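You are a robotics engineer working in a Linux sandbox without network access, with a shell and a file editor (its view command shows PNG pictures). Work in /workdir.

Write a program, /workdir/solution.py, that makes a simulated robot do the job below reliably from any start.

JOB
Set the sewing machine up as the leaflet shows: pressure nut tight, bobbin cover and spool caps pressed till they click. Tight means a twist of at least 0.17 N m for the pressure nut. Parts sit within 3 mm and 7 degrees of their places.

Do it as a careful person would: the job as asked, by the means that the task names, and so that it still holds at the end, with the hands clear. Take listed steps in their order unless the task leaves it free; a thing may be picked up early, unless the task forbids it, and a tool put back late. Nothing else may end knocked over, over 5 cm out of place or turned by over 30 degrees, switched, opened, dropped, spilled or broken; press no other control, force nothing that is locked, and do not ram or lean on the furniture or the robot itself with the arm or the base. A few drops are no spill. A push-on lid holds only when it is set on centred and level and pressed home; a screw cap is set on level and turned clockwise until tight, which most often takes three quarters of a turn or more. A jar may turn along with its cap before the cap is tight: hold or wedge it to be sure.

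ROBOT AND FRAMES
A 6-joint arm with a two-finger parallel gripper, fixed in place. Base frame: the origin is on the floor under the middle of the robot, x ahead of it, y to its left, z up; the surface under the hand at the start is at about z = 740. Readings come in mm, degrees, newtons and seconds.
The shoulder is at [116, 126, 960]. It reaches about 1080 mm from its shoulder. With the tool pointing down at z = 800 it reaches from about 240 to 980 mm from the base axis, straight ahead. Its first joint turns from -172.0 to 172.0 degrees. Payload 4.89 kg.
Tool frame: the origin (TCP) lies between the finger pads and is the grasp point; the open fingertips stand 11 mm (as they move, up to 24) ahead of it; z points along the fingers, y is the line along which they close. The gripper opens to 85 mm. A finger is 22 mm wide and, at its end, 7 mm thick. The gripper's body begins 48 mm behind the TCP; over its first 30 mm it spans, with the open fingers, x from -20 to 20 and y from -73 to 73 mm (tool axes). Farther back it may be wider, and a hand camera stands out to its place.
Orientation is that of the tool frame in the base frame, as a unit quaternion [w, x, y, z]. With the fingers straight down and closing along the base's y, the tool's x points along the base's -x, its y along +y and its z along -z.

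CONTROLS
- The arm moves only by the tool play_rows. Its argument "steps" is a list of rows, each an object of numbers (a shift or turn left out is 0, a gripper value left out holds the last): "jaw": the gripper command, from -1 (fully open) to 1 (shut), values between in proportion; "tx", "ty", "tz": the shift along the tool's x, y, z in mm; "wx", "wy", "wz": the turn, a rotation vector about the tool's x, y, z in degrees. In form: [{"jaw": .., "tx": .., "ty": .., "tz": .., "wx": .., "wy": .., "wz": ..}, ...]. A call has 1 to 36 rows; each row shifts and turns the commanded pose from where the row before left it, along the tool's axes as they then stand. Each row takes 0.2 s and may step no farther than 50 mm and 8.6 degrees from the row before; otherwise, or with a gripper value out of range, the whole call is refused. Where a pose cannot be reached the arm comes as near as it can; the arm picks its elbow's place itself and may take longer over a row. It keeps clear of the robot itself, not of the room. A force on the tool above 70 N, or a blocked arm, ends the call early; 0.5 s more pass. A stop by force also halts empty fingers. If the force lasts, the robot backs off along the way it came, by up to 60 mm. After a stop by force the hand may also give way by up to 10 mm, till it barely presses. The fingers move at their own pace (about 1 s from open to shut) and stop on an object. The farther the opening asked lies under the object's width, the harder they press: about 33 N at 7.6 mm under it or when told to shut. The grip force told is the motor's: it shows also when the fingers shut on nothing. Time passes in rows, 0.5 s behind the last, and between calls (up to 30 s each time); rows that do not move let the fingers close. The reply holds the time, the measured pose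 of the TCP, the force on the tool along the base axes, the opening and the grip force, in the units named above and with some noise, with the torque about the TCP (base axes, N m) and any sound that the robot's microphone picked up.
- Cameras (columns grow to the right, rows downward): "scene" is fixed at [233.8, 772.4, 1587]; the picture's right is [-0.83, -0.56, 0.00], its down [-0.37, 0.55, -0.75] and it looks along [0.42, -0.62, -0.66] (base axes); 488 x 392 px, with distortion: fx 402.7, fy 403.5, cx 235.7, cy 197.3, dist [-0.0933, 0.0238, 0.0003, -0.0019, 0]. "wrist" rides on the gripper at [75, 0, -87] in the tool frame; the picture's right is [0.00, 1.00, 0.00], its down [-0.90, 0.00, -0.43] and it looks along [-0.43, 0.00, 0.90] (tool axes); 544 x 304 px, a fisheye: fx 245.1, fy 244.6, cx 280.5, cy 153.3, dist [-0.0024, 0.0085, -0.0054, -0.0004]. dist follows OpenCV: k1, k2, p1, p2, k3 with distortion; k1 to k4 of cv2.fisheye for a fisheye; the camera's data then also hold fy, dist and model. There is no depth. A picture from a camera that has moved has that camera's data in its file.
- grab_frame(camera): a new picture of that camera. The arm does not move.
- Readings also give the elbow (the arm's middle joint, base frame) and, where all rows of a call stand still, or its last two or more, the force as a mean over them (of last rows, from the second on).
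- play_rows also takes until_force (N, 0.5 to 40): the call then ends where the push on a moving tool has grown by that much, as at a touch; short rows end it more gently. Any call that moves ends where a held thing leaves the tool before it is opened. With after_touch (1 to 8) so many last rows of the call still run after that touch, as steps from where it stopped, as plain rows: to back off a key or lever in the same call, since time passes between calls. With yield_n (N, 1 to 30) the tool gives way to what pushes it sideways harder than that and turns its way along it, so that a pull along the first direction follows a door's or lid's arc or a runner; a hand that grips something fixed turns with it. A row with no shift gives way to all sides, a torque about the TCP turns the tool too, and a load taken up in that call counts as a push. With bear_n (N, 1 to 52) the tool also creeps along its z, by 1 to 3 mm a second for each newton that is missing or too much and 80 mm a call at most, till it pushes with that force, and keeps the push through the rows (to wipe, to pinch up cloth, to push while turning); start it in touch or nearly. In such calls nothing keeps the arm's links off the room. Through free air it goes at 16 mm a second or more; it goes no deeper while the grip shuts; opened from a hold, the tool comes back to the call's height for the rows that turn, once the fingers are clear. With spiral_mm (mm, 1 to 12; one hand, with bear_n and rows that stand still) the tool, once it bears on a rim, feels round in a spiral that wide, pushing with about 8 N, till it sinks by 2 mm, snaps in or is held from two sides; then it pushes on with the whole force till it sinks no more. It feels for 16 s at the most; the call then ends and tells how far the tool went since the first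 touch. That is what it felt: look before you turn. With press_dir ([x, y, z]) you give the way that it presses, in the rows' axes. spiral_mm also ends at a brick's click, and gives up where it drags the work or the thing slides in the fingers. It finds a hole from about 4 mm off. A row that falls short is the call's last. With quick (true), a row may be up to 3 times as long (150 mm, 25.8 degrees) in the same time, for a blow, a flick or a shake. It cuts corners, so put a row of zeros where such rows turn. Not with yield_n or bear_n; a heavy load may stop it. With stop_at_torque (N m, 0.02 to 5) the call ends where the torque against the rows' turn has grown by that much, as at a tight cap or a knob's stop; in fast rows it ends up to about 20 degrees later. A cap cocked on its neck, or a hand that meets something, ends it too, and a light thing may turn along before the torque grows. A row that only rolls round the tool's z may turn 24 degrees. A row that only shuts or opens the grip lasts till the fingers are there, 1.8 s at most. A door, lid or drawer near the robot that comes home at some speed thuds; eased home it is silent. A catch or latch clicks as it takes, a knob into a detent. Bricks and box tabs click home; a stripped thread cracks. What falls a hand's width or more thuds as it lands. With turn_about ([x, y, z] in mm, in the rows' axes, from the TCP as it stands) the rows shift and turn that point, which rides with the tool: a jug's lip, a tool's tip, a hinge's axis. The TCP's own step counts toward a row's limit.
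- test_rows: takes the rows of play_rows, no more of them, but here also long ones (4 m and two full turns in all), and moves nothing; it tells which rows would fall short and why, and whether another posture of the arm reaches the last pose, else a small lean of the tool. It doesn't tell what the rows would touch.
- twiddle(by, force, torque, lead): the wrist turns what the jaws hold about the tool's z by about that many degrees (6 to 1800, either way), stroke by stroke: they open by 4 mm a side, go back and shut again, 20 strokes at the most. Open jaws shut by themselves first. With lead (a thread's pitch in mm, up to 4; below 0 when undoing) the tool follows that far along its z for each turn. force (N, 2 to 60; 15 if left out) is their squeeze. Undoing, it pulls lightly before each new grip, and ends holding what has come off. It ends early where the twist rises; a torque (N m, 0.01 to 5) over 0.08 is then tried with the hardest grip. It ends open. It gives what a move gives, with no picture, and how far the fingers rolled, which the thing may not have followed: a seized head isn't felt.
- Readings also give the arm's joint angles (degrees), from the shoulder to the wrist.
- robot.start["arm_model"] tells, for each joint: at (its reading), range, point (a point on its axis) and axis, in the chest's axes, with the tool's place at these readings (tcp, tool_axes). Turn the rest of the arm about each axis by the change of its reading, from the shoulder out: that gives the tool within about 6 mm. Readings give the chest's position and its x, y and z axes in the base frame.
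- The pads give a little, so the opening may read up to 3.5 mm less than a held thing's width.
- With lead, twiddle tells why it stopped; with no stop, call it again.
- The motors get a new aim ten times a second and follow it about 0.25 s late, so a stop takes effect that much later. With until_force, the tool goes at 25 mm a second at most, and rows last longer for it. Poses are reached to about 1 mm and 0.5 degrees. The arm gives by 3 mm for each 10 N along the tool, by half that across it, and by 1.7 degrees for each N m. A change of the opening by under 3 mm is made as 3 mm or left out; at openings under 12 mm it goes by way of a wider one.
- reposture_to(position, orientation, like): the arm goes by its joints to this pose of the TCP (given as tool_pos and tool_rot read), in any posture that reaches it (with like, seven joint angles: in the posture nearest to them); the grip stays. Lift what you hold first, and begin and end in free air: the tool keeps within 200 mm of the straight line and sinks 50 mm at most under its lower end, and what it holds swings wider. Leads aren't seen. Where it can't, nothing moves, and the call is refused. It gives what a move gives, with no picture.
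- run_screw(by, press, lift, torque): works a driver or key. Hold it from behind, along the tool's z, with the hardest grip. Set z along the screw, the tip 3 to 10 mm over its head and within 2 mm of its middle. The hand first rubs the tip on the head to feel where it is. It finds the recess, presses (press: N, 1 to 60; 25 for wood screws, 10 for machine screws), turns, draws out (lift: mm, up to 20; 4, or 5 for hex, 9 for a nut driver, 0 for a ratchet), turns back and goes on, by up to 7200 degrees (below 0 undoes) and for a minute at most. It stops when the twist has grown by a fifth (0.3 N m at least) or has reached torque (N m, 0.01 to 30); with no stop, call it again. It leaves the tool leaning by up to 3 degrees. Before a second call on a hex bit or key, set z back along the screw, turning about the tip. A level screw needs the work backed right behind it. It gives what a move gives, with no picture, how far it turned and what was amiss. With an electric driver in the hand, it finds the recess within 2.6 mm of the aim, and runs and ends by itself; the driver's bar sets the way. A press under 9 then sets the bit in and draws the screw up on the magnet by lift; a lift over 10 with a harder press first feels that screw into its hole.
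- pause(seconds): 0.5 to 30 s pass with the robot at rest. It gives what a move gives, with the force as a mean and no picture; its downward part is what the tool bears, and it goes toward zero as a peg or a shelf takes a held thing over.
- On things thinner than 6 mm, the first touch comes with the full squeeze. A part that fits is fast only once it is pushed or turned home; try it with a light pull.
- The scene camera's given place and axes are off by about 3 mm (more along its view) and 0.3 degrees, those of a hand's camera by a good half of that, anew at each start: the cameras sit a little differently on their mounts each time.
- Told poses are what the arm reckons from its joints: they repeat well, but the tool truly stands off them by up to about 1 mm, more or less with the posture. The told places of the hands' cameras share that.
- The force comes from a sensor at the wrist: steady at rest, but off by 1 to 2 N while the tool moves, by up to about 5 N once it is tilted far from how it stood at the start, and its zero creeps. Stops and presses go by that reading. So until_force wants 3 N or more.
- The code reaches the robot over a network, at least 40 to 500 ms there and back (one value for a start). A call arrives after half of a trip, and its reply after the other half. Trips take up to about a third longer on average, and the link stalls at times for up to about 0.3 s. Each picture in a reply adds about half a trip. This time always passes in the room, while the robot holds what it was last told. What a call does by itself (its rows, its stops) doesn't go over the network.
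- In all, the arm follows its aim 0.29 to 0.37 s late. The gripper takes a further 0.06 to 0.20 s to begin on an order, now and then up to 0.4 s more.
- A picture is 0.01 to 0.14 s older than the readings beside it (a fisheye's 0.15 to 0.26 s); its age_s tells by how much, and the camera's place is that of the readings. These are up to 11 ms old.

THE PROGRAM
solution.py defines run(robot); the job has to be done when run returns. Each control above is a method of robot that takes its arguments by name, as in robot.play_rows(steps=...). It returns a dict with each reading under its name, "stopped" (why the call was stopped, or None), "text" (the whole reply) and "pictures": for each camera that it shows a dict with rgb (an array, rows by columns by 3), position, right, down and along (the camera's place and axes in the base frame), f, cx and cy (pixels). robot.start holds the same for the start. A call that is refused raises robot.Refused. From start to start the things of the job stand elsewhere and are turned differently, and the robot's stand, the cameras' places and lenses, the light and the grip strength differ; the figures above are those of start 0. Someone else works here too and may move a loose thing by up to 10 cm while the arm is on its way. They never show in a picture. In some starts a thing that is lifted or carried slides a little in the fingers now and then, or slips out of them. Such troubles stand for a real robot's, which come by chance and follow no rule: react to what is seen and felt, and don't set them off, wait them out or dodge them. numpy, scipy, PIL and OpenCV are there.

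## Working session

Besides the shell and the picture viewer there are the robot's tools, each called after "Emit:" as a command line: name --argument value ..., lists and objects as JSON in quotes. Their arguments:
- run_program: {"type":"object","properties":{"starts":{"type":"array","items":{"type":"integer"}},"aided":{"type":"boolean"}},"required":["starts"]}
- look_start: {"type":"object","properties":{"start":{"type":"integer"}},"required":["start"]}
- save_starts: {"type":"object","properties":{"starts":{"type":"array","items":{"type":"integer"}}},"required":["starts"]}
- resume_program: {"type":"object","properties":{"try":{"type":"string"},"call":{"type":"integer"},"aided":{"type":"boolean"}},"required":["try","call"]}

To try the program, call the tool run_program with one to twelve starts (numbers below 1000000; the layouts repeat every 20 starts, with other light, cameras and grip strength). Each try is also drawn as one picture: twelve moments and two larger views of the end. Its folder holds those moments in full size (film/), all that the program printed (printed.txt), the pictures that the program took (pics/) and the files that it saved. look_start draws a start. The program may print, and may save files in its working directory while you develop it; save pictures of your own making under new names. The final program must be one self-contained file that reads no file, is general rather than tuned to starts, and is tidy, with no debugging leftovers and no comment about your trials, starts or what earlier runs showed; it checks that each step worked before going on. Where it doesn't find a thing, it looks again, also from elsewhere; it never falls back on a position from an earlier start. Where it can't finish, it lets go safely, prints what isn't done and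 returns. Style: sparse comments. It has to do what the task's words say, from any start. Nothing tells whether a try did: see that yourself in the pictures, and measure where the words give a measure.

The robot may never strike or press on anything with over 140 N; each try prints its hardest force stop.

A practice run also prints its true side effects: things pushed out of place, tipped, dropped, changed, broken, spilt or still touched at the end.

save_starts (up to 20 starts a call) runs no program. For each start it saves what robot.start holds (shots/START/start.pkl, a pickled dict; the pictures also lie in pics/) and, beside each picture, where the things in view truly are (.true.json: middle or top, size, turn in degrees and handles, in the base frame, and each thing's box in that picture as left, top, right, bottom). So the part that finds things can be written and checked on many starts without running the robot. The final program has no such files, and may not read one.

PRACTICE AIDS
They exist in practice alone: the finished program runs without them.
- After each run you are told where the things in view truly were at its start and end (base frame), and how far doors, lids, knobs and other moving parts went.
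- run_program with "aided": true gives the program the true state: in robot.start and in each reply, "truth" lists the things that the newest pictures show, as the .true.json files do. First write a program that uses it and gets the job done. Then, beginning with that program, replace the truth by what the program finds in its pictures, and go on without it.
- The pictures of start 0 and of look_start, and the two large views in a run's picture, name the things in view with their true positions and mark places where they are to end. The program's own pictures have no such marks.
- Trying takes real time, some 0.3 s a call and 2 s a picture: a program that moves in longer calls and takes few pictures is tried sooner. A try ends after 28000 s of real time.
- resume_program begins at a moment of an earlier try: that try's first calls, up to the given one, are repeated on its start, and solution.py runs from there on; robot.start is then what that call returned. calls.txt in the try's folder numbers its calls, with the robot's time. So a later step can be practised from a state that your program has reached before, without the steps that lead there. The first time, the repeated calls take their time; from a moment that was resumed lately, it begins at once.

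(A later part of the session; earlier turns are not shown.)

```bash
cd /workdir && cat src/geo.py src/shapes.py
```

```text
import copy
from dataclasses import dataclass
from functools import cached_property, lru_cache
from itertools import islice, product
from operator import attrgetter, itemgetter

import cv2
import numpy as np
from scipy import ndimage, optimize
from scipy.spatial.transform import Rotation

AHEAD, LEFT, UP = np.eye(3)
first, by_score = itemgetter(0), attrgetter("score")


def norm(v):
    return np.sqrt(np.einsum("...i,...i", v, v))


def unit(v):
    v = np.asarray(v, float)
    return v / np.maximum(norm(v), 1e-12)[..., None]


def rot(axis, degrees):
    return turned(unit(axis) * np.radians(degrees))


def down(yaw):
    """Tool pointing down; at yaw 0 the hand camera is on the -x side."""
    return rot(UP, yaw) @ np.diag([-1.0, 1.0, -1.0])


def angle(a, b):
    return np.degrees(np.arccos(np.clip(np.dot(a, b), -1, 1)))


def swing(axis):
    """The shortest turn that takes UP to the axis, as a rotation vector."""
    side = np.cross(UP, axis)
    return np.radians(angle(UP, axis)) * (unit(side) if side.any() else np.array([0.0, 1.0, 0.0]))


def turned(vector):
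    return cv2.Rodrigues(np.asarray(vector, float))[0]


class Pose:
    def __init__(self, p=(0, 0, 0), R=np.eye(3)):
        self.p, self.R = np.array(p, float), R

    def __call__(self, points):
        return np.asarray(points, float) @ self.R.T + self.p

    def __matmul__(self, other):
        return Pose(self(other.p), self.R @ other.R)

    def __add__(self, shift):
        return Pose(self.p + shift, self.R)

    @property
    def axis(self):
        return self.R[:, 2]

    @property
    def inverse(self):
        return Pose(-self.p @ self.R, self.R.T)

    def local(self, points):
        return (np.asarray(points, float) - self.p) @ self.R

    def gap(self, other):
        cosine = (np.trace(self.R.T @ other.R) - 1) / 2
        return norm(self.p - other.p), np.degrees(np.arccos(np.clip(cosine, -1, 1)))


class View:
    """A picture with its camera."""

    def __init__(self, pic):
        self.rgb = pic.get("rgb")
        self.pos = np.array(pic["position"], float)
        u, _, vt = np.linalg.svd(np.array([pic["right"], pic["down"], pic["along"]], float).T)
        self.axes = u @ vt
        self.focal = np.array([pic["f"], pic.get("fy", pic["f"])], float)
        self.centre = np.array([pic["cx"], pic["cy"]], float)
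        self.dist = np.array(pic["dist"], float)
        self.fisheye = pic["model"] == "fisheye"

    def project(self, points):
        q = (np.asarray(points, float) - self.pos) @ self.axes
        k = self.dist
        if self.fisheye:
            r = np.maximum(np.hypot(q[..., 0], q[..., 1]), 1e-9)
            t = np.arctan2(r, q[..., 2])
            s = t * t
            gain = t * (1 + s * (k[0] + s * (k[1] + s * (k[2] + s * k[3])))) / r
            xy = q[..., :2] * gain[..., None]
        else:
            x, y = q[..., 0] / q[..., 2], q[..., 1] / q[..., 2]
            s = x * x + y * y
            g = 1 + s * (k[0] + s * (k[1] + s * k[4]))
            xy = np.stack([x * g + 2 * k[2] * x * y + k[3] * (s + 2 * x * x),
                           y * g + k[2] * (s + 2 * y * y) + 2 * k[3] * x * y], -1)
        return xy * self.focal + self.centre

    def rays(self, pixels):
        xy = (np.asarray(pixels, float) - self.centre) / self.focal
        k = self.dist
        if self.fisheye:
            r = np.maximum(np.hypot(xy[..., 0], xy[..., 1]), 1e-9)
            t = r
            for _ in range(6):
                s = t * t
                t = r / (1 + s * (k[0] + s * (k[1] + s * (k[2] + s * k[3]))))
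            q = np.concatenate([xy * (np.sin(t) / r)[..., None], np.cos(t)[..., None]], -1)
        else:
            x, y = xy[..., 0], xy[..., 1]
            for _ in range(8):
                s = x * x + y * y
                g = 1 + s * (k[0] + s * (k[1] + s * k[4]))
                x, y = ((xy[..., 0] - 2 * k[2] * x * y - k[3] * (s + 2 * x * x)) / g,
                        (xy[..., 1] - k[2] * (s + 2 * y * y) - 2 * k[3] * x * y) / g)
            q = unit(np.stack([x, y, np.ones_like(x)], -1))
        return q @ self.axes.T

    def on_level(self, pixels, z):
        d = self.rays(pixels)
        return self.pos + d * ((z - self.pos[2]) / d[..., 2])[..., None]


# ---------------------------------------------------------------- shapes

SKIN = 0.08


def slab(start, step, low, high):
    step = np.where(abs(step) < 1e-9, 1e-9, step)
    a, b = (low - start) / step, (high - start) / step
    return np.minimum(a, b), np.maximum(a, b)


def line(a, b, pitch):
    a, b = np.asarray(a, float), np.asarray(b, float)
    n = int(np.clip(norm(b - a) / pitch, 1, 50))
    return a + (b - a) * ((np.arange(n) + 0.5) / n)[:, None], np.tile(unit(b - a), (n, 1))


def spaced(a, b, pitch):
    return np.linspace(a, b, int((b - a) / pitch) + 2)


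def spokes(count):
    a = np.arange(count) * 2 * np.pi / count
    return np.stack([np.cos(a), np.sin(a), 0 * a], 1)


def joined(pieces):
    return [np.concatenate(column) for column in zip(*pieces)]


class Box:
    bore = 0

    def __init__(self, x, y, z, paint=None):
        self.low, self.high = np.sort(np.array([x, y, z], float)).T
        self.paint = paint

    def distance(self, points):
        q = np.maximum(self.low - points, points - self.high)
        return norm(np.maximum(q, 0)) + np.minimum(q.max(-1), 0)

    def hit(self, eye, rays):
        a, b = slab(eye[:, None], rays.T, self.low[:, None] + SKIN, self.high[:, None] - SKIN)
        enter = a.max(0)
        return np.where((0 < enter) & (enter < b.min(0)), enter, np.inf)

    @cached_property
    def rims(self):
        corners = np.array(list(product(*zip(self.low, self.high))))
        return joined(line(corners[i], corners[i + k], 1.8) for i in range(8) for k in (1, 2, 4) if not i & k)

    def edges(self, eye):
        return self.rims

    def skin(self, pitch):
        faces = []
        for k in range(3):
            spans = [spaced(a, b, pitch) for a, b in zip(self.low, self.high)]
            spans[k] = self.low[k], self.high[k]
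            faces += product(*spans)
        return np.unique(faces, axis=0)


class Tube:
    """An upright cylinder; a bore goes down to `floor` above its foot, or right through."""

    def __init__(self, radius, z, paint=None, bore=0, floor=-1, at=(0, 0)):
        self.radius, self.z, self.paint, self.bore, self.floor = radius, z, paint, bore, floor
        self.at = np.array([*at, 0.0])
        self.low, self.high = self.at + [-radius, -radius, z[0]], self.at + [radius, radius, z[1]]

    def distance(self, points):
        a = norm(points[..., :2] - self.at[:2]) - self.radius
        b = np.maximum(self.z[0] - points[..., 2], points[..., 2] - self.z[1])
        return np.hypot(np.maximum(a, 0), np.maximum(b, 0)) + np.minimum(np.maximum(a, b), 0)

    def hit(self, eye, rays):
        x, y, z = eye - self.at
        square = np.maximum(rays[:, 0] ** 2 + rays[:, 1] ** 2, 1e-9)
        middle = -(x * rays[:, 0] + y * rays[:, 1]) / square

        def span(radius, low, high):
            half = np.sqrt(np.maximum(middle ** 2 - (x * x + y * y - radius ** 2) / square, 0))
            a, b = slab(z, rays[:, 2], low, high)
            return np.maximum(a, middle - half), np.minimum(b, middle + half)

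        enter, leave = span(self.radius - SKIN, self.z[0] + SKIN, self.z[1] - SKIN)
        if self.bore:
            a, b = span(self.bore + SKIN, self.z[0] + self.floor - SKIN, self.z[1] + 1)
            enter = np.where((a <= enter) & (enter < b), b, enter)
        return np.where((0 < enter) & (enter < leave), enter, np.inf)

    @cached_property
    def rims(self):
        circles = [(self.radius, z) for z in self.z]
        if self.bore:
            circles += [(self.bore, self.z[1]), (self.bore, self.z[0] + max(self.floor, 0))]
        rings = [(r, z, spokes(int(np.clip(4 * r, 20, 56)))) for r, z in circles]
        return joined((self.at + r * out + UP * z, np.cross(UP, out)) for r, z, out in rings)

    def edges(self, eye):
        x, y, _ = eye - self.at
        spread = np.arccos(self.radius / max(np.hypot(x, y), self.radius))
        sides = [self.at + self.radius * np.array([np.cos(a), np.sin(a), 0])
                 for a in np.arctan2(y, x) + np.array([-spread, spread])]
        return joined([self.rims] + [line(s + UP * self.z[0], s + UP * self.z[1], 1.5) for s in sides])

    def skin(self, pitch):
        rings = [*product([self.radius], spaced(*self.z, pitch)), *product(spaced(self.bore, self.radius, pitch)[:-1], self.z)]
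        return np.concatenate([self.at + UP * z + r * spokes(int(2 * np.pi * r / pitch) + 3) for r, z in rings])


class Roller:
    """A cylinder that lies along y."""
    SWAP = [0, 2, 1]
    paint, bore = None, 0

    def __init__(self, radius, y, at):
        self.tube = Tube(radius, y, at=at)
        self.low, self.high = self.tube.low[self.SWAP], self.tube.high[self.SWAP]

    def distance(self, points):
        return self.tube.distance(points[..., self.SWAP])

    def hit(self, eye, rays):
        return self.tube.hit(eye[self.SWAP], rays[:, self.SWAP])


class Solid:
    """A union of pieces; those without paint hide and obstruct but aren't looked for."""

    def __init__(self, *pieces):
        self.pieces = pieces
        self.painted = [piece for piece in pieces if piece.paint]
        self.lows, self.highs = np.array([[piece.low, piece.high] for piece in pieces]).swapaxes(0, 1)
        self.bounds = Box(*zip(self.lows.min(0), self.highs.max(0)))

    def distance(self, points):
        return np.min([piece.distance(points) for piece in self.pieces], 0)

    def clearance(self, centres, radii, plenty=20.0):
        """The gaps to some spheres, up to plenty."""
        gaps = np.full(len(centres), plenty)
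        near = self.bounds.distance(centres) - radii < plenty
        if near.any():
            centres, radii = centres[near], radii[near]
            low, high = (centres - radii[:, None]).min(0) - plenty, (centres + radii[:, None]).max(0) + plenty
            for k in np.flatnonzero(((self.lows < high) & (self.highs > low)).all(1)):
                gaps[near] = np.minimum(gaps[near], self.pieces[k].distance(centres) - radii)
        return gaps

    def hit(self, eye, rays):
        """How many ray lengths from the eye each ray meets the solid."""
        return np.min([piece.hit(eye, rays) for piece in self.pieces], 0)

    def outline(self, eye):
        points, tangents = joined(piece.edges(eye) for piece in self.painted)
        seen = self.hit(eye, points - eye) > 1
        return points[seen], tangents[seen]

    @cached_property
    def hull(self):
        return np.concatenate([piece.skin(5) for piece in self.pieces])


def fingertip(opening):
    """How far the fingertips stand ahead of the TCP."""
    return np.sqrt(57.5 ** 2 - (opening / 2 - 5.5) ** 2) - 33


@lru_cache(None)
def fingers(opening):
    half, tip = opening / 2, fingertip(opening)
    sizes = [(11, half, half + 7.5, tip - 37.5, tip), (8, half + 7, half + 13.5, tip - 40, tip - 6),
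             (19, half, half + 31, tip - 60, tip - 39), (20, 0.6 * half, 52 + half / 2, -50, tip - 52),
             (20, 0, 64 + half / 4, -92, -46)]
    return Solid(*[Box((-x, x), (side * a, side * b), (c, d)) for x, a, b, c, d in sizes for side in (-1, 1)])


@lru_cache(None)
def hand_points(opening):
    """Points on the hand, with the room that each is to keep."""
    body = [Tube(38, (-190, -95)), Box((-55, -33), (-14, 14), (-117, -80)), Box((38, 97), (-14, 14), (-118, -80))]
    grain = [(4, 0.5)] * 2 + [(6, 1)] * 2 + [(11, 4)] * 6 + [(12, 5)] * 3
    skins = [(piece.skin(pitch), room) for piece, (pitch, room) in zip([*fingers(opening).pieces, *body], grain)]
    return joined((points, np.full(len(points), float(room))) for points, room in skins)


# The board's and the machine's frames: origin in the middle of the mat, x to the rear, y toward the needle.
TABLE_Z = -10
PIN_HOLDERS = (-40, -385), (40, -385)
FELT_STANDS = (-85, -245), (-85, -315)
MAT = Box((-149.2, 149.2), (-429, 429), (TABLE_Z, 0), "mat")
BOARD = Solid(MAT, Tube(2.5, (0, 6), at=(86, 245)),
              *[Tube(10.8, (0, 16), "wood", bore=3.2, floor=1, at=at) for at in PIN_HOLDERS],
              *[Tube(9, (0, 9), at=at) for at in FELT_STANDS],
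              *[Box((x - 3, x + 3), (310, 350), (0, 8), "wood") for x in (14, 46)])
RACE, STUD, HEAD_PIN, WHEEL_PIN, WINDER = [(8, y) for y in (127, 59, -7, -65, -121)]
BED_Z = 38.5
MACHINE = Solid(
    Box((-95, 95), (-177, 177), (0, 30), "walnut"), Box((-83, 83), (-165, 165), (30, 36)),
    Box((-83, 83), (-165, 102), (30, BED_Z)), Box((-83, -19), (102, 165), (30, BED_Z)),
    Box((35, 83), (102, 165), (30, BED_Z)), Box((-19, 35), (152, 165), (30, BED_Z)),
    Tube(19.9, (33, 36.1), "grey", bore=16.3, at=RACE),
    Tube(43, (36, 62), at=(8, -113)), Tube(31, (36, 200), at=(8, -113)), Box((-38, 8), (-130, -96), (68, 102)),
    Box((-14, 30), (-113, 40), (160, 208)), Box((-14, 30), (39, 81), (104, 212)), Box((-34, 8), (45, 72), (125, 195)),
    Roller(49, (-174, -156), (8, 184)), Roller(15, (-182, -130), (8, 184)),
    Tube(3, (212, 245), "grey", at=STUD),
    *[Tube(13.5, (200, 221), "black", bore=2.9, floor=7, at=at) for at in (HEAD_PIN, WHEEL_PIN)],
    Tube(11.4, (198, 217), "grey", at=WINDER), Tube(3, (217, 230), at=WINDER))
SEATS = Solid(*MACHINE.pieces[1:])
FITTED = Solid(*MACHINE.pieces, *[Tube(15, (221, 284), at=at) for at in (HEAD_PIN, WHEEL_PIN)])
LEAFLET = Solid(Box((0, 3), (-210, 210), (0, 300), "grey"))


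@dataclass(eq=False)
class Kind:
    """A sort of part, standing on its foot at the origin."""
    name: str
    solid: Solid
    width: float  # between the fingers
    holds: list  # a height on its axis, and how far the fingertips reach past that point
    max_pitch: float = 20  # between the tool and its axis as it goes into its seat
    reversible: bool = True
    round: bool = True

    def __post_init__(self):
        self.height = self.solid.hull[:, 2].max()
        self.radius = norm(self.solid.hull[:, :2]).max()
        self.paints = {piece.paint for piece in self.solid.painted} - {"wood", "bare"}
        self.convincing = 0.28 if "chrome" in self.paints else 0.5  # the likeness that it takes to believe in one

    def middle(self, pose):
        return pose(UP * self.height / 2)

    def flipped(self, pose):
        return pose @ Pose(UP * self.height, rot(LEFT, 180))


def reel(radius, height, flange, core, bore, paints):
    spans = (0, flange), (flange, height - flange), (height - flange, height)
    return Solid(*[Tube(r, z, paint, bore) for r, z, paint in zip((radius, core, radius), spans, paints)])


CASE = Kind("bobbin case", Solid(Tube(15.8, (0, 14), "black", 10.7, 2)), 32, [(11, 3), (9, 5)], reversible=False)
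FULL_BOBBIN = Kind("full bobbin", reel(10.3, 11.7, 1.2, 9.8, 2.6, ("grey", "teal", "grey")), 20.6, [(9, 2.6), (7, 4)])
EMPTY_BOBBIN = Kind("empty bobbin", reel(10.3, 11.7, 1.2, 4.5, 2.6, ("bare", "bare", "grey")), 20.6,
                    [(6, 5.4), (10, 6), (10, 3.5)])
COVER = Kind("bobbin cover", Solid(Box((-21, 21), (-23, 23), (0, 2.3)), Box((-24, 24), (-26, 26), (2.3, 5), "grey"),
                                   Box((-5.3, 5.3), (-12.8, 12.8), (5, 13), "grey")),
             26, [(10, 4), (11, 3), (11.5, 2)], max_pitch=11, reversible=False, round=False)
SPRING = Kind("presser spring", Solid(Tube(5.8, (0, 20), "chrome", 4.3)), 12, [(13, 8), (14, 4.5), (15, 2)], max_pitch=90)
NUT = Kind("pressure nut", Solid(Tube(7, (0, 4), bore=3), Tube(12.2, (4, 14), "brass", 3)), 24.8,
           [(9, 6), (10, 3.5)], max_pitch=0, reversible=False)
PIN = Kind("spool pin", Solid(Tube(2.9, (0, 72), "chrome")), 6, [(49, 10), (56, 2.3), (56, 1.7)], max_pitch=90)
FELT = Kind("spool felt", Solid(Tube(13.8, (0, 3.6), "red", 3.2)), 28, [(2, 4), (2, 1.4), (2, 0.8)])
TEAL_SPOOL, PINK_SPOOL = SPOOLS = [
    Kind(f"{paint} spool", reel(15, 43, 4, 14, 3.2, ("wood", paint, "wood")), 29.5, [(30, 10), (22, 9)], max_pitch=90)
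    for paint in ("teal", "pink")]
CAP = Kind("spool cap", Solid(Tube(13.5, (0, 3), "grey", 3.2), Tube(6.7, (3, 15), "grey")), 14,
           [(10, 5.5), (11, 3.3), (12, 2.5)], reversible=False)
STANDS = {PIN: [(at, 0) for at in PIN_HOLDERS], FELT: [(at, 9) for at in FELT_STANDS]}


@dataclass(eq=False)
class Step:
    kind: Kind
    at: tuple
    entry: float  # height of the part's foot where it meets its seat
    release: float  # where the fingers let go
    home: float
    push: float = 0
    clicks: bool = False


STEPS = [Step(CASE, RACE, 36, 31.5, 22), Step(FULL_BOBBIN, RACE, 36, 32.5, 24),
         Step(COVER, RACE, 39, 36, 36, push=38, clicks=True),
         Step(SPRING, STUD, 245, 213, 212), Step(NUT, STUD, 245, 240, 232),
         Step(EMPTY_BOBBIN, WINDER, 230, 217, 217, push=16),
         *[Step(PIN, at, 221, 207, 207, push=30) for at in (HEAD_PIN, WHEEL_PIN)],
         *[Step(FELT, at, 279, 224.5, 221) for at in (HEAD_PIN, WHEEL_PIN)],
         Step(TEAL_SPOOL, HEAD_PIN, 279, 226, 225), Step(PINK_SPOOL, WHEEL_PIN, 279, 226, 225),
         *[Step(CAP, at, 279, 268.5, 268.5, push=26, clicks=True) for at in (HEAD_PIN, WHEEL_PIN)]]
KINDS = list(dict.fromkeys(step.kind for step in STEPS))
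```

```bash
cd /workdir && cat src/find.py
```

```text
def likeness(views, solid, pose, shifts=np.zeros((1, 3))):
    """How well the pictures show the solid, by edges and by paint, for each shift of the pose; 1 at best."""
    middle = pose(solid.hull.mean(0))
    size = norm(pose(solid.hull) - middle).max() * 1.2 + 1.5
    grid = np.dstack(np.meshgrid(*[np.linspace(-size, size, 22)] * 2)).reshape(-1, 2)
    total, weights, shown = np.zeros(len(shifts)), 1e-12, 0
    for view in views:
        trace = Trace(view, solid, pose)
        if trace.share < 0.3:
            continue
        moves = np.float32(view.project(middle + shifts) - view.project(middle))[:, None]
        thin = slice(None, None, 1 + len(trace.pixels) // 130)
        grain = sample(view.grain, np.float32(trace.pixels[thin]) + moves)
        edges = np.tensordot(grain, doubled(trace.normals[thin])) / grain.shape[1]

        points = middle + grid @ turned(swing(unit(view.pos - middle)))[:, :2].T
        pixels = np.float32(view.project(points))
        eye, rays = pose.local(view.pos), (points - view.pos) @ pose.R
        hits = np.array([piece.hit(eye, rays) for piece in solid.pieces])
        on = hits.min(0) < np.inf
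        spots = eye + rays * np.where(on, hits.min(0), 1)[:, None]
        seen = view.sees(pose(spots), pixels)
        patches = {}
        for k, piece in enumerate(solid.pieces):
            mine = seen & on & (hits.argmin(0) == k)
            hole = mine & (norm(spots[:, :2]) < piece.bore + 0.2) & (piece.bore > 0 and piece.paint not in ("black", "red"))
            for paint, mask in (piece.paint, mine & ~hole), ("hole", hole):
                if paint and mask.any():
                    patches[paint] = patches.get(paint, False) | mask
        around = seen & ~on & cv2.dilate(np.uint8(on).reshape(22, 22), np.ones((5, 5))).astype(bool).ravel()
        colours, shares = 0, 1e-9
        for paint, mask in patches.items():
            rating = sample(view.paints[paint], pixels[mask] + moves).mean(1)
            if paint not in ("hole", "wood") and around.any():
                rating -= np.maximum(sample(view.paints[paint], pixels[around] + moves), 0).mean(1)
            share = mask.sum() / (mask.sum() + 20)
            colours, shares = colours + share * rating, shares + share
        weight = trace.share ** 2 / norm(middle - view.pos) ** 2
        total, weights = total + weight * (0.65 * edges + 0.35 * colours / shares), weights + weight
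        shown += trace.share
    return total / weights * min(0.4 + shown, 1)


def level_grid(half_x, half_y, pitch):
    return np.dstack(np.meshgrid(spaced(-half_x, half_x, pitch), spaced(-half_y, half_y, pitch), 0, indexing="ij"))


def best_shift(views, solid, pose, reach):
    shifts = level_grid(reach, reach, reach / 5.9).reshape(-1, 3)
    scores = likeness(views, solid, pose, shifts)
    return scores.max(), pose + shifts[scores.argmax()]


def find_board(views, level):
    """The green mat on the wooden table, with its front toward the robot; None if it doesn't show."""
    points = level_grid(900, 1300, 6) + [500, 0, level]
    mat = table = 0
    for view in views:
        pixels = view.project(points)
        light, red, yellow = np.moveaxis(sample(view.tone, pixels), 2, 0)
        known = view.sees(points, pixels) & (light > 4.4)
        mat = mat + known * np.minimum(ramp(red + yellow, 0.4, 0.25), ramp(1.15 * yellow - red, 0.05, 0.15))
        table = table + known * ramp(red + yellow, 0.2, 0.4)
    patch, found = level_grid(500, 500, 6), []
    for yaw in range(0, 180, 3):
        R = rot(UP, yaw)
        off = (abs(patch @ R)[..., :2] - MAT.high[:2]).max(2)
        bands = (mat, (off < 0) & (off > -50)), (table, (off > 0) & (off < 40))
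        votes = sum(cv2.filter2D(np.float32(np.clip(image, -1, 1)), -1, band / band.sum(), borderType=cv2.BORDER_CONSTANT)
                    for image, band in bands)
        found.append((votes.max() / 2, yaw, Pose(points.reshape(-1, 3)[votes.argmax()], R)))
    votes, _, board = max(found)
    LOG("board votes", float(votes))  # DEV
    if board.R[:, 0] @ board.p < 0:
        board = board @ Pose(R=rot(UP, 180))
    return fit(views, Solid(MAT), board, [10, 10, 0.3, 0.01, 0.01, 3], (8, 4)) if votes > 0.4 else None


def mat_colour(views, board):
    points = board(level_grid(135, 410, 12).reshape(-1, 3))
    seen = [sample(view.tone, view.project(points))[view.sees(points, view.project(points))] for view in views]
    return np.median(np.concatenate(seen), 0)


FLAT, LYING, LEANING = (4, 4, 0.03, 0.01, 0.01, 15), (4, 4, 0.2, 0.3, 0.3, 15), (4, 4, 2, 8, 8, 15)
STOOD = 0.15, 0.15, 0.05, 0.15, 0.15, 0.01
PLAUSIBLE, ODD = 0.25, 0.05


@dataclass(eq=False)
class Part:
    kind: Kind
    pose: Pose
    score: float = 0.0
    seated: bool = False

    @property
    def middle(self):
        return self.kind.middle(self.pose)

    def overlaps(self, other):
        return min(a.kind.solid.distance(a.pose.local(b.middle)) for a, b in ((self, other), (other, self))) < 4


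class Scene:
    """What stands where."""

    def __init__(self, board):
        self.board = self.machine = board
        self.leaflet = board @ Pose((160, 275, TABLE_Z), rot(LEFT, 30))  # as near as it can stand, till it is seen
        self.parts = []

    def find_leaflet(self, views):
        guesses = [self.board @ Pose((x, y, TABLE_Z), rot(UP, yaw) @ rot(LEFT, 30))
                   for x, y, yaw in product((200, 245), (245, 300), range(-16, 17, 8))]
        pose = max((fit(views, LEAFLET, guess, [15, 25, 0.1, 0.01, 0.01, 4], (24, 12, 6, 3)) for guess in guesses),
                   key=lambda pose: likeness(views, LEAFLET, pose)[0])
        LOG("leaflet", self.board.local(pose.p), likeness(views, LEAFLET, pose))  # DEV
        if likeness(views, LEAFLET, pose)[0] > 0.45:
            self.leaflet = pose

    def support(self, points):
        """The points dropped onto the table, the mat or the machine's bed."""
        def over(box, pose):
            return (abs(pose.local(points)[..., :2]) < box.high[:2]).all(-1)

        base, bed = MACHINE.pieces[:2]
        z = np.select([over(bed, self.machine), over(base, self.machine), over(MAT, self.board)],
                      [BED_Z, base.high[2], 0], TABLE_Z)
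        return points * [1, 1, 0] + (z + self.board.p[2])[..., None] * UP

    def rests(self, kind, spot):
        """The ways for a part to lie at a spot, each as a pose, a leeway and a doubt."""
        def laid(R, z):
            return Pose([*spot[:2], z - (kind.solid.hull @ R[2]).min()] - R[:, 2] * [1, 1, 0] * kind.height / 2, R)

        x, y, _ = self.board.local(spot)
        for at, z in STANDS.get(kind, []):
            if np.hypot(x - at[0], y - at[1]) < 12:
                return [(self.board @ Pose((*at, z)), STOOD, -0.1)]
        beyond, outward = max((abs(x) - MAT.high[0], AHEAD * np.sign(x)), (abs(y) - MAT.high[1], LEFT * np.sign(y)), key=first)
        outward = self.board.R @ outward
        floors = np.unique(self.support(spot + np.outer([-1, 0, 1], outward) * (kind.radius + 4))[:, 2])
        turns = [rot(UP, yaw) for yaw in ([0] if kind.round else range(0, 180, 15))]
        ways = [(laid(R, z), FLAT, ODD * (kind is PIN)) for R, z in product(turns, floors)]
        if kind.height < 20:
            if -8 < beyond < kind.radius + 8:
                ways += [(laid(rot(np.cross(UP, outward), tilt) @ R, floors[0]), LEANING, 0.02)
                         for tilt, R in product((28, 43) if kind.round else [20], turns)]
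            ways += ([(laid(rot(side, 25), floors[-1]), LEANING, 0.08) for side in spokes(6)] if kind.round else
                     [(laid(R, floors[-1] + 6), LEANING, 0.03) for R in turns])
        if not kind.reversible:
            ways += [(laid(R @ rot(LEFT, 180), z), *((FLAT, ODD) if kind.round else (LEANING, 0.2)))
                     for R, z in product(turns, floors)]
        if kind not in (COVER, FELT):
            sides = spokes(36 if kind is PIN else 16)
            tilt, leeway = (119, LEANING) if kind is CAP else (90, LYING)
            ways += [(laid(rot(side, tilt), z), leeway, 0 if kind in SPOOLS else ODD + 0.01)
                     for side, z in product(sides[:len(sides) // (1 + kind.reversible)], floors)]
        return ways

    def unrest(self, kind, pose):
        """By how many mm a part would sink in, or lack support on some side."""
        points = pose(kind.solid.hull)
        flat = self.board.local(points)
        gaps = np.min([flat[:, 2] - TABLE_Z, BOARD.distance(flat), MACHINE.distance(self.machine.local(points))], 0)
        sides = (points - kind.middle(pose)) @ spokes(8).T > -3
        return max(-gaps.min(), *[gaps[side].min() - 1 for side in sides.T])

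    def shows(self, view, spot):
        return view.sees(spot, view.project(spot)) and all(
            part.kind.solid.hit(part.pose.local(view.pos), [spot - view.pos] @ part.pose.R) > 1
            for part in self.parts if norm(part.middle - spot) < 70)

    def examine(self, kind, spot, views, thorough):
        """The best account of what lies at the spot as a part of that kind."""
        views = [view for view in views if self.shows(view, spot)]
        views = sorted(views, key=lambda view: norm(view.pos - spot))[:3]
        tried = [(*best_shift(views, kind.solid, pose, 1 if leeway is STOOD else 8 + kind.height / 4), leeway, doubt)
                 for pose, leeway, doubt in self.rests(kind, spot) if thorough or doubt < ODD]
        best = Part(kind, Pose(spot), -1)
        for way in {t[2:] for t in tried}:
            for score, pose, leeway, doubt in sorted((t for t in tried if t[2:] == way), key=first)[-2:]:
                if score > 0.08:
                    pose = fit(views, kind.solid, pose, leeway, (5, 3, 2) if kind.round else (7, 5, 3, 2), Pose(kind.middle(pose)))
                    if leeway is not STOOD:
                        doubt += np.clip(0.05 * (self.unrest(kind, pose) - 1), 0, 0.25)
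                    best = max(best, Part(kind, pose, likeness(views, kind.solid, pose)[0] - doubt), key=by_score)
        return best

    def search(self, kind, views, centre, spans, count, thorough=False):
        """Parts of a kind within the spans round the centre, the likeliest first; known parts are passed over."""
        points = self.support(centre + level_grid(*np.add(spans, 50), 2.5) @ self.board.R.T)
        points += UP * 0.7 * min(kind.height, kind.width)
        votes, weights = 0, 1e-12
        for view in views:
            pixels = view.project(points)
            weight = view.sees(points, pixels) / norm(points - view.pos) ** 3
            rating = np.max([sample(view.paints[paint], pixels) for paint in kind.paints], 0)
            votes, weights = votes + weight * np.maximum(rating, 0), weights + weight
        blobs = ndimage.white_tophat(ndimage.grey_closing(votes / weights, 3), int(kind.radius) + 7)
        blobs = np.subtract(*[cv2.GaussianBlur(blobs, (0, 0), max(kind.radius, 6) * k) for k in (0.2, 0.5)])
        peaks = (blobs == ndimage.maximum_filter(blobs, 7)) & (blobs > 0.02)
        if "chrome" in kind.paints:
            peaks &= abs(MAT.distance(self.board.local(points) * [1, 1, 0]) - 4) > 3.9
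        spots = [self.board((*at, z + 10)) for at, z in STANDS.get(kind, [])]
        spots = [spot for spot in [*spots, *points[peaks][np.argsort(-blobs[peaks])]]
                 if (abs((spot - centre) @ self.board.R)[:2] < spans).all()
                 and all(part.kind.solid.distance(part.pose.local(spot)) > 4 for part in self.parts)]
        found = [self.examine(kind, spot, views, thorough) for spot in spots[:count]]
        return sorted((part for part in found if not any(map(part.overlaps, self.parts))), key=by_score, reverse=True)

    def take_stock(self, wanted, views, thorough=False):
        """Look all over the board for the wanted kinds, and note those that are found."""
        wanted = list(wanted)
        for count, batch in ((4, (CASE, NUT, FELT, TEAL_SPOOL, PINK_SPOOL)), (10, (COVER, FULL_BOBBIN, EMPTY_BOBBIN, CAP)),
                             (2 + 8 * thorough, [PIN]), (12, [SPRING])):
            found = [part for kind in batch if kind in wanted
                     for part in self.search(kind, views, self.board.p, (230, 500), count, thorough)]
            for part in sorted(found, key=by_score, reverse=True):
                if part.kind in wanted and part.score > PLAUSIBLE and not any(map(part.overlaps, self.parts)):
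                    wanted.remove(part.kind)
                    self.parts.append(part)
            self.rivals = getattr(self, "rivals", []) + found  # DEV

    def refresh(self, view, busy):
        """Follow up the loose parts, but for the busy one, that the picture no longer shows where they were."""
        for part in [part for part in self.parts if not part.seated and part is not busy and part.kind is not PIN]:
            self.parts.remove(part)
            if (norm(part.middle - view.pos) < 260 and self.shows(view, part.middle)
                    and Trace(view, part.kind.solid, part.pose).share > 0.8
                    and likeness([view], part.kind.solid, part.pose)[0] < 0.15):
                found = self.search(part.kind, [view], part.middle, (120, 120), 3)
                LOG("gone", part.kind.name, *[np.r_[f.middle, f.score] for f in found[:1]])  # DEV
                part = next((other for other in found if other.score > part.kind.convincing), part)
            self.parts.append(part)
```

```bash
cd /workdir && cat src/job.py src/devlog.py
```

```text
# ---------------------------------------------------------------- the job

TIGHT = 0.25
BEHIND_MACHINE = 130, 0, 0
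# Tool positions over the board, with a heading and a pitch.
SURVEY = [(-60, 320, 215, 0, 0), (70, 320, 215, 0, 0), (60, 90, 300, -90, 0), (8, 20, 290, -90, 25),
          (8, -10, 290, 0, -20), (8, -70, 290, 0, 25), (8, -60, 290, 90, 0), (70, -130, 300, 90, 0),
          (90, -350, 215, 0, 0), (-60, -350, 215, 0, 0), (-115, 0, 215, 0, 0)]


class Job:
    def __init__(self, robot):
        self.robot = robot
        self.arm = Arm(robot)
        self.correction = Pose()
        self.world = self.mat = None
        self.held = self.plan = None
        self.last_seen, self.delivered, self.tight = None, False, False

    def blinds(self, view):
        things = [(fingers(view.opening), view.tool)]
        if self.world:
            things += [(MACHINE, self.world.machine)] + [(p.kind.solid, p.pose) for p in self.world.parts if p.seated]
        return things

    def look(self):
        view = self.arm.look()
        view.correct(self.correction)
        view.hide(self.blinds(view))
        if self.mat is not None:
            view.paint(self.mat)
        return view

    def go(self, tool, opening=None):
        """Move to a pose by a clear way; returns whether there is one."""
        widest = max(self.arm.opening, opening or 0)
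        for way in self.world.route(self.arm.aim, tool, widest, self.held):
            if self.arm.reaches(way):
                if opening is not None:
                    self.arm.open_to(opening, wait=False)
                self.arm.follow(way, 35 if self.held else 45)
                return True
        if opening is not None and abs(self.arm.opening - opening) > 3:
            if opening < widest:
                self.arm.open_to(opening)
            if self.go(tool):
                self.arm.open_to(opening)
                return True
        LOG("no way", self.world.board.local(tool.p))  # DEV
        return False

    def reach(self, tool, opening=None):
        if not self.go(tool, opening):
            self.world.failed.append(tool)
            raise Setback("the arm found no clear way")

    def look_at(self, point, heading=0, heights=(70, 105, 150, 220, 300)):
        headings = [heading + turn for turn in sorted(range(-150, 181, 30), key=abs)]
        for tool in islice(self.world.viewpoints(point, headings, heights), 0, 40, 4):
            if self.go(tool, 85):
                return self.look()
        return None

    def spot_board(self):
        scene = [Picture(self.robot.start["pictures"]["scene"])]
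        home = self.arm.aim
        for bearing in None, 0, -50, 50:
            if bearing is not None:
                self.arm.follow([Pose(rot(UP, bearing) @ [600, 0, max(home.p[2], 1180)], down(bearing))])
                scene = [Picture(self.robot.grab_frame(camera="scene")["pictures"]["scene"])]
            board = find_board(scene + [self.look()], 750)
            if board:
                yield board
                yield board @ Pose(R=rot(UP, 180))

    def survey(self):
        """Find the board, the machine, the leaflet and the parts, and calibrate the hand camera on them."""
        for board in self.spot_board():
            world = self.world = World(board, self.arm.links)
            views = []
            for *position, heading, pitch in SURVEY:
                tool = world.board @ Pose(position, down(heading) @ rot(LEFT, -pitch))
                nearby = (tool + out * unit(tool.p * [1, 1, 0]) + up * UP
                          for out, up in product((0, -40, 40, -80, 80, -130, -180), (0, 50)))
                if any(world.room(pose, 85) > 10 and self.go(pose, 85) for pose in nearby):
                    views.append(self.look())
                    if len(views) <= 2:
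                        world.board = fit(views, BOARD, world.board, (15, 15, 1, 0.01, 0.01, 2), (16, 8, 4))
                        world.machine = fit(views, MACHINE, world.board, (15, 15, 0.1, 0.01, 0.01, 2), (16, 8, 4))
            if len(views) < 6:
                continue
            self.correction, world.board, world.machine = calibrate(views, world.board, world.machine)
            LOG("calibrated", VEC(self.correction), VEC(world.board), VEC(world.machine), agreement(views, MACHINE, world.machine))  # DEV
            if agreement(views, MACHINE, world.machine) > 0.5:
                self.mat = mat_colour(views, world.board)
                LOG("save", "cal", ([(p.p, p.R) for p in (self.correction, world.board, world.machine)], self.mat, self.robot.start))  # DEV
                for view in views:
                    view.paint(self.mat)
                world.find_leaflet(views[:3])
                world.take_stock([step.kind for step in STEPS], views)
                for part in world.parts:  # DEV
                    LOG("part", "stock", part)  # DEV
                return
        raise GiveUp("the sewing machine wasn't found")

    def guesses(self, kind):
        """Where a part may be: as noted, and then as seen on a sweep that begins where it was last."""
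        world = self.world
        yield from sorted((p for p in world.parts if p.kind is kind and not p.seated), key=by_score, reverse=True)
        origin = world.support(self.last_seen)
        spots = world.support(world.board([(x, y, 0) for x, y in product((-130, 130, 300), range(-540, 541, 180))]))
        views, found, tried = [], [], []

        def untried(least):
            for part in sorted(found, key=by_score, reverse=True)[:len(tried) + 3]:
                if part.score > least and all(norm(part.middle - other.middle) > 15 for other in tried):
                    tried.append(part)
                    yield part

        for spot in [origin, *sorted(spots, key=lambda spot: norm(spot - origin) + MAT.distance(world.board.local(spot)))]:
            view = self.look_at(spot + 10 * UP, heights=(130, 200, 300))
            if view:
                views.append(view)
                fresh = world.search(kind, views, spot, (190, 190), 8, thorough=True)
                LOG("sweep", world.board.local(spot)[:2].round(), *[f.score for f in fresh[:2]])  # DEV
                found = fresh + [part for part in found if not any(map(part.overlaps, fresh))]
                yield from untried(kind.convincing * (1 if len(views) % 5 else 0.7))

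    def approach(self, part, step):
        """Bring the open hand before a part that two close pictures agree on; None if that fails."""
        world, kind = self.world, part.kind
        views, plan, misses = [], None, 0
        for _ in range(8):
            world.parts = [other for other in world.parts if other is not part] + [part]
            plan = world.plan(part, step, plan)
            if len(views) == 2:
                self.last_seen = part.middle
                if plan is None:
                    print(f"{kind.name}: the hand can't get at it")
                    LOG("NOPLAN")  # DEV
                    break
                if max(plan.standoff.gap(self.arm.aim)) < 7:
                    return part, plan
            if views and plan:
                self.reach(plan.standoff, plan.opening)
                view = self.look()
            else:
                x, y, _ = -(plan.take if plan else self.arm.aim).R[:, 0] @ world.board.R
                heading = np.degrees(np.arctan2(y, x))
                view = self.look_at(part.middle + UP * max(kind.height / 2 - 10, 0), heading - np.copysign(70, heading))
            if view is None:
                break
            world.parts.remove(part)
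            views = [view] + views[:1]
            seen = max([world.examine(kind, part.middle, views, True),
                        *world.search(kind, views, part.middle, (22, 22), 2, thorough=True)], key=by_score)
            if min(seen.score, likeness([view], kind.solid, seen.pose)[0] + 0.1) < 0.8 * kind.convincing:
                LOG("not there", seen.score)  # DEV
                views, misses = [view], misses + 1
                seen = next(iter(world.search(kind, views, part.middle, (130, 130), 6, thorough=True)), None)
            if not seen or misses > 2 or seen.score < kind.convincing * (1 if len(views) == 2 else 0.8):
                return None
            part = seen
            LOG("part", "seen", part)  # DEV
            world.parts.append(part)
            world.refresh(view, part)
        world.parts.remove(part)
        return None

    def gripping(self):
        width, reply = self.held.kind.width, self.arm.reply
        return width - 4.5 < reply["grip_width"] < width + 2.5 and reply["grip_force"] > 4

    def check_grip(self):
        if not self.gripping():
            raise Setback("it isn't in the fingers as it should be")

    def pick(self, step):
        arm, kind = self.arm, step.kind
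        part, plan = next(filter(None, (self.approach(guess, step) for guess in self.guesses(kind))), (None, None))
        if part is None:
            raise GiveUp(f"no {kind.name} was found within the hand's reach")
        LOG("plan", VEC(plan.held.pose), plan.opening, plan.direct, angle(plan.take.axis, -UP))  # DEV
        arm.follow([plan.standoff], rest=0)
        if abs(arm.opening - plan.opening) > 2:
            arm.open_to(plan.opening)
        if arm.feel(plan.take.p - arm.aim.p, 6, 3.5) and norm(arm.pose.p - plan.take.p) > 2:
            self.world.failed.append(plan.take)
            raise Setback("the fingers met something on the way")
        arm.open_to(kind.width - (8 if step.push > 20 else 5.5))
        self.held, self.plan = copy.copy(plan.held), plan
        self.check_grip()
        self.world.parts.remove(part)
        tool = arm.look().tool
        self.held.pose = plan.held.pose = plan.held.pose + (plan.take.p - tool.p) @ tool.R * [1, 0, 1]
        arm.shift(25 * UP, 6)
        self.check_grip()

    def see_held(self, view):
        """Note whether the part has slid or swung in the fingers since it was taken."""
        kind, expected = self.held.kind, view.tool @ self.plan.held.pose
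        pivot = view.tool @ Pose((0, 0, fingertip(kind.width) - 4))
        upright = Pose(pivot.p, np.stack([np.cross(pivot.R[:, 1], UP), pivot.R[:, 1], UP], 1))
        options = [Part(kind, expected, likeness([view], kind.solid, expected)[0])]
        LOG("part", "held 0", options[0])  # DEV
        slides = np.arange(-1, 10)
        for pitch in 0, -10, 10, -20, 20, -32, 32:
            pose = pivot @ Pose(R=rot(LEFT, pitch)) @ pivot.inverse @ expected
            pose += -UP * slides[(likeness([view], kind.solid, pose, np.outer(slides, -UP)) - 0.01 * slides).argmax()]
            pose = fit([view], kind.solid, pose, (0.01, 0.01, 2, 0.01, 4 if pitch else 0.01, 0.01), (3, 2, 2), upright)
            options.append(Part(kind, pose, likeness([view], kind.solid, pose)[0] - (0.2 if pitch else 0.08)))
        LOG("part", "held z", options[1], (options[1].pose.p - expected.p) @ upright.R, max(options[2:], key=by_score).score)  # DEV
        best = max([options[0], *[part for part in options if max(part.pose.gap(expected)) > 1.7]], key=by_score)
        self.held.pose = view.tool.inverse @ best.pose if best.score > PLAUSIBLE else self.plan.held.pose

    def see_machine(self, view):
        """The machine's pose as the seats in this picture show it."""
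        world = self.world
        moved = fit([view], MACHINE, world.machine, (10, 10, 0.01, 0.002, 0.002, 3), (16, 8, 4, 2))
        poses = [fit([view], SEATS, pose, (0.3, 0.3, 0.01, 0.002, 0.002, 0.01), (3, 2)) for pose in (world.machine, moved)]
        LOG("machine", VEC(world.machine.inverse @ poses[0])[[0, 1]], VEC(world.machine.inverse @ moved)[[0, 1, 5]])  # DEV
        if max(moved.gap(world.machine)) > 2.5 and agreement([view], MACHINE, moved) > agreement([view], MACHINE, poses[0]) + 0.15:
            world.machine = moved
            return poses[1]
        return poses[0]

    def foot(self):
        """The held part's height over the mat."""
        return self.world.machine.local(self.arm.pose(self.held.pose.p))[2]

    def let_go(self, rise):
        part = Part(self.held.kind, self.arm.pose @ self.held.pose, 1)
        self.arm.open_to(part.kind.width + LOOSE)
        self.held = None
        self.last_seen = part.middle
        self.arm.shift(rise * UP)
        return part

    def put_down(self):
        _, goal = self.world.to_free_spot(self.held, self.arm.pose.p)
        if goal is None:
            raise Setback("there is no free spot on the mat")
        self.reach(goal @ self.held.pose.inverse + HOVER * UP)
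        self.arm.feel(-(HOVER + 4) * UP, 3.5, 1.2)
        self.world.parts.append(self.let_go(STANDOFF))

    def line_up(self, step, aside):
        """Hold the part just over its seat, aside by so much along the fingers' width; False if the grip forbids it."""
        world = self.world
        for _ in range(3):
            goal = next(filter(None, (world.to_seat(self.held, step, short=short)[1] for short in (0, 1.5))), None)
            if goal is None or angle(self.held.pose.axis, -UP) > step.kind.max_pitch + 8:
                return False
            over = Pose((*step.at, step.entry + HOVER), world.machine.R.T @ goal.R)
            self.reach(world.machine @ over @ self.held.pose.inverse)
            self.check_grip()
            view = self.look()
            self.see_held(view)
            view.hide(self.blinds(view) + [(step.kind.solid, view.tool @ self.held.pose)])
            tool = self.see_machine(view) @ over @ self.held.pose.inverse
            if tool.gap(view.tool)[1] < 3:
                self.arm.follow([tool + (8 - HOVER) * UP + aside * np.cross(tool.R[:, 1], UP)], 8, 0)
                return True
        return False

    def lower(self, step, search):
        """Feel the part into its seat; returns whether it went in."""
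        arm = self.arm
        inside = max(step.entry - 4, step.release)
        if arm.feel((inside - step.entry - 8) * UP, 4, 1) and (search or step.kind is not COVER):
            found = "sank" in (arm.bear(9, 3, spiral_mm=3) or "")
            LOG("spiral", found, self.foot())  # DEV
            if not found and self.foot() > step.entry - 2:
                return False
        if self.foot() > step.release + 0.7 and not step.push:
            arm.feel((step.release - self.foot()) * UP, 5, 2.5)
        if step.push:
            arm.feel((step.home - self.foot() - 1 - GIVE * step.push) * UP, step.push, 1.5)
            arm.ease_off()
        if step.clicks and not self.clicked():
            arm.bear(step.push, 12)
        LOG("lowered", self.foot())  # DEV
        self.check_grip()
        return self.clicked() or search if step.kind is COVER else self.foot() < inside + 2

    def press(self, step, force):
        """Press on a part in its seat with the fingertips; returns how high it stands over its place."""
        opening = 10 if step.kind in (EMPTY_BOBBIN, FELT, *SPOOLS) else 0
        top = step.home + step.kind.height
        options = []
        for pitch, heading in product((0, 11, -11), range(0, 360, 15)):
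            R = down(heading) @ rot(LEFT, -pitch)
            tool = self.world.seat(step, top) @ Pose(UP * abs(pitch) / 8 - fingertip(opening) * R[:, 2], R)
            room = self.world.room(tool + 3 * UP, opening, fine=8)
            options.append((self.world.awkwardness(tool) - 3 * min(room, 8) + 1000 * (room < 0), tool))
        _, tool = min(options, key=first)
        rise = max(step.entry - top, 0) + 16
        self.reach(tool + rise * UP, opening)
        self.arm.open_to(opening)
        if self.arm.feel(-(rise + 4) * UP, 4, 1.5):
            self.arm.bear(force, 12)
        proud = (self.arm.pose.p - tool.p)[2]
        LOG("pressed", proud)  # DEV
        self.arm.shift((rise + HOVER) * UP)
        return proud

    def see_seated(self, step):
        """How high the part stands over its place; None if it isn't seen there."""
        rises = np.arange(-1, step.entry - step.home + 4, 0.5)
        pose, views = self.world.seat(step, step.home), []
        for heading in -90 if step.at == RACE else 0, -50:
            view = self.look_at(pose(UP * step.kind.height), heading, (55, 80, 110, 150))
            if view:
                views.append(view)
                pose = self.see_machine(view) @ Pose((*step.at, step.home), rot(UP, 90))
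                scores = likeness(views, step.kind.solid, pose, np.outer(rises, UP))
                LOG("part", "seated", Part(step.kind, pose, scores.max()), rises[scores.argmax()])  # DEV
                if scores.max() > 0.7 * step.kind.convincing and rises[scores.argmax()] <= 2.5:
                    break
        return rises[scores.argmax()] if views and scores.max() > 0.5 * step.kind.convincing else None

    def tighten(self):
        """Run the nut down until the twist rises to what is asked, and try it once more."""
        arm, centred, stops = self.arm, self.arm.pose, []
        for _ in range(7):
            stopped = arm.read(self.robot.twiddle(by=45 if stops and stops[-1] else 720, force=30, torque=TIGHT, lead=1))
            stops.append("torque asked" in (stopped or ""))
            arm.aim = arm.pose
            arm.open_to(arm.opening, wait=False)
            arm.follow([centred + UP * (arm.pose.p - centred.p)[2]], rest=0)
            if sum(stops) > 1:
                break
        self.tight = any(stops)

    def clicked(self):
        return "snap" in self.arm.sounds or "click" in self.arm.sounds

    def deliver(self, step):
        """Put the held part into its seat, or else down on the mat for a better grip."""
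        self.arm.sounds = ""
        for attempt, aside in enumerate((0, 0, 1, -1) if self.plan.direct else ()):
            if not self.line_up(step, aside):
                break
            if self.lower(step, attempt > 0):
                if step.kind is NUT:
                    self.tighten()
                self.delivered = True
                self.let_go(max(step.entry - step.release, step.kind.height / 2) + 15)
                return
            self.arm.shift((step.entry + HOVER - self.foot()) * UP, 6)
        self.put_down()

    def retighten(self, step, proud):
        height, depth = NUT.holds[0]
        z = step.home + max(proud - 1, 0) + height - depth + fingertip(NUT.width)
        tools = [self.world.seat(step, z) @ Pose(R=down(heading)) for heading in range(0, 360, 15)]
        self.reach(min(tools, key=self.world.awkwardness) + HOVER * UP, NUT.width + 12)
        self.arm.feel(-HOVER * UP, 6, 2)
        self.tighten()
        self.arm.shift(HOVER * UP)

    def confirm(self, step):
        """Whether the part is home, after pressing or turning it there if need be."""
        if step.push and not step.clicks:
            return abs(self.press(step, 40)) < 2.5 or abs(self.press(step, 52)) < 2.5
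        proud = self.see_seated(step)
        if proud is None or step.kind is SPRING:
            return proud is not None or step.clicks and self.clicked()
        if step.kind is NUT:
            if proud > 3 or not self.tight:
                self.retighten(step, proud)
            return self.tight
        for force in (40, 52) if step.clicks else (12,):
            if proud > 2.5 or step.clicks and not self.clicked():
                proud = self.press(step, force)
        if step.clicks and not self.clicked():
            print(f"{step.kind.name}: no click was heard")
            return abs(proud) < 0.7
        return abs(proud) <= 2.5

    def collect_itself(self, step):
        """After a setback: see whether the part is still held, and back away from whatever is near."""
        arm = self.arm
        arm.read(self.robot.pause(seconds=0.5))
        arm.aim = arm.pose
        if self.held and not self.gripping():
            part = Part(step.kind, arm.pose @ self.held.pose)
            self.plan.direct = False
            if arm.reply["grip_force"] < 4 or arm.opening < 2 or norm(arm.pose.p - self.plan.take.p) < 5:
                self.last_seen, self.held = part.middle, None
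                self.delivered = norm(self.world.seat(step, 0).local(part.middle)[:2]) < 15
                arm.open_to(max(arm.opening, step.kind.width) + LOOSE)
        if self.world.room(arm.aim, arm.opening, held=self.held) < 10:
            backs = [arm.aim + 30 * way for way in (-arm.aim.axis, UP)]
            arm.follow([max(backs, key=lambda pose: self.world.room(pose, arm.opening, held=self.held))], 10, 0)

    def do(self, step):
        world = self.world
        world.failed.clear()
        noted = [part.middle for part in world.parts if part.kind is step.kind and not part.seated]
        self.last_seen, self.delivered = [*noted, world.board(BEHIND_MACHINE)][0], False
        shaken = False
        for _ in range(12):
            try:
                if shaken:
                    shaken = False
                    self.collect_itself(step)
                if not self.delivered:
                    if not self.held:
                        self.pick(step)
                    self.deliver(step)
                self.delivered = self.delivered and self.confirm(step)
                if self.delivered:
                    world.parts.append(Part(step.kind, world.seat(step, step.home), 1, seated=True))
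                    return
            except (Setback, self.robot.Refused) as setback:
                print(f"{step.kind.name}: {setback}")
                LOG("SETBACK", str(setback))  # DEV
                shaken = True
        raise GiveUp(f"the {step.kind.name} couldn't be fitted")

    def withdraw(self, step):
        """Set down what the hand may still hold, and leave it clear of the machine."""
        for _ in range(3):
            try:
                self.collect_itself(step)
                if self.held:
                    self.put_down()
                if any(self.go(self.world.board @ Pose((x, 0, 400), down(0)), 85) for x in (-100, -40, -160)):
                    return
            except (Setback, self.robot.Refused) as setback:
                print(f"withdrawing: {setback}")
        print("The hand couldn't withdraw.")


def run(robot):
    job, left = Job(robot), list(STEPS)
    LOG("job", job)  # DEV
    try:
        job.survey()
        for step in STEPS:
            LOG("STEP", step.kind.name)  # DEV
            job.do(step)
            left.remove(step)
    except (GiveUp, Setback, robot.Refused) as trouble:
        print(f"Stopped: {trouble}")
    if job.world:
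        job.withdraw((left or STEPS)[0])
    print("Not done: " + ", ".join(step.kind.name for step in left) if left else "The sewing machine is set up.")


import pickle, time
_S = dict(n=0, calls=0, truth=None, file=None)
def _say(*a):
    if _S["file"] is None:
        _S["file"] = open("log.txt", "w", buffering=1)
    print(*a, file=_S["file"])
def LOG(what, arm=None, reply=None, *more):
    if what == "reply":
        _S["calls"] += 1
        extra = {k: v for k, v in reply.items() if k not in ("text", "truth", "pictures", "tool_pos", "tool_rot", "contact_force", "moment", "grip_width", "grip_force", "time", "joint angles", "elbow", "chest position", "chest axes", "arm_model", "stopped", "mean force") and "allow" not in k and "stopped in" not in k}
        _say("   .%d t%.0f" % (_S["calls"] - 1, reply["time"]), reply["tool_pos"], "F", reply["contact_force"], "w", reply["grip_width"], reply["grip_force"], (reply["stopped"] or "").split("; the comm")[0].replace("the force on the tool changed by as much as was asked", "touch"), extra or "")
    elif what == "part":
        part = reply
        T = [t for t in _S["truth"] or [] if t["name"] == part.kind.name]
        t = min(T, key=lambda t: norm(part.middle - t["centre"]), default=None)
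        _say("  >", arm, part.kind.name, part.middle.round(1), "tilt %.1f score %.2f" % (angle(part.pose.axis, UP), part.score), *[np.round(m, 2) for m in more], *(["TRUE off", ((t["centre"] - part.middle) @ (_S["axes"] if "held" in arm else np.eye(3))).round(1), "tilt", t["tilt"]] if t else []))
    elif what == "job":
        INJECT(arm)
    elif what == "save":
        pickle.dump(reply, open(arm + ".pkl", "wb"))
    elif what == "call":
        _S["calls"] += 1
    elif what == "look":
        _S["calls"] += 1
        _S["n"] += 1
        _S["truth"] = reply.get("truth")
        _S["axes"] = np.stack([np.cross(arm.aim.R[:, 1], UP), arm.aim.R[:, 1], UP], 1)
        r = {k: v for k, v in arm.reply.items() if k not in ("pictures", "truth")}
        r["truth"] = reply.get("truth")
        pic = dict(list(reply["pictures"].values())[0])
        pic["rgb"] = cv2.imencode(".png", pic["rgb"])[1]
        pickle.dump((r, pic), open("s%03d.pkl" % _S["n"], "wb"))
        _say("   pic", _S["n"], "cpu %.0f" % time.process_time())
    else:
        _say("  >", what, *[np.round(m, 2) if isinstance(m, (float, np.ndarray, tuple)) else m for m in (arm, reply, *more) if m is not None])
np.set_printoptions(suppress=True)
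def VEC(p):
    return np.r_[p.p, Rotation.from_matrix(p.R).as_rotvec(degrees=True)]
def INJECT(job):
    pass
```

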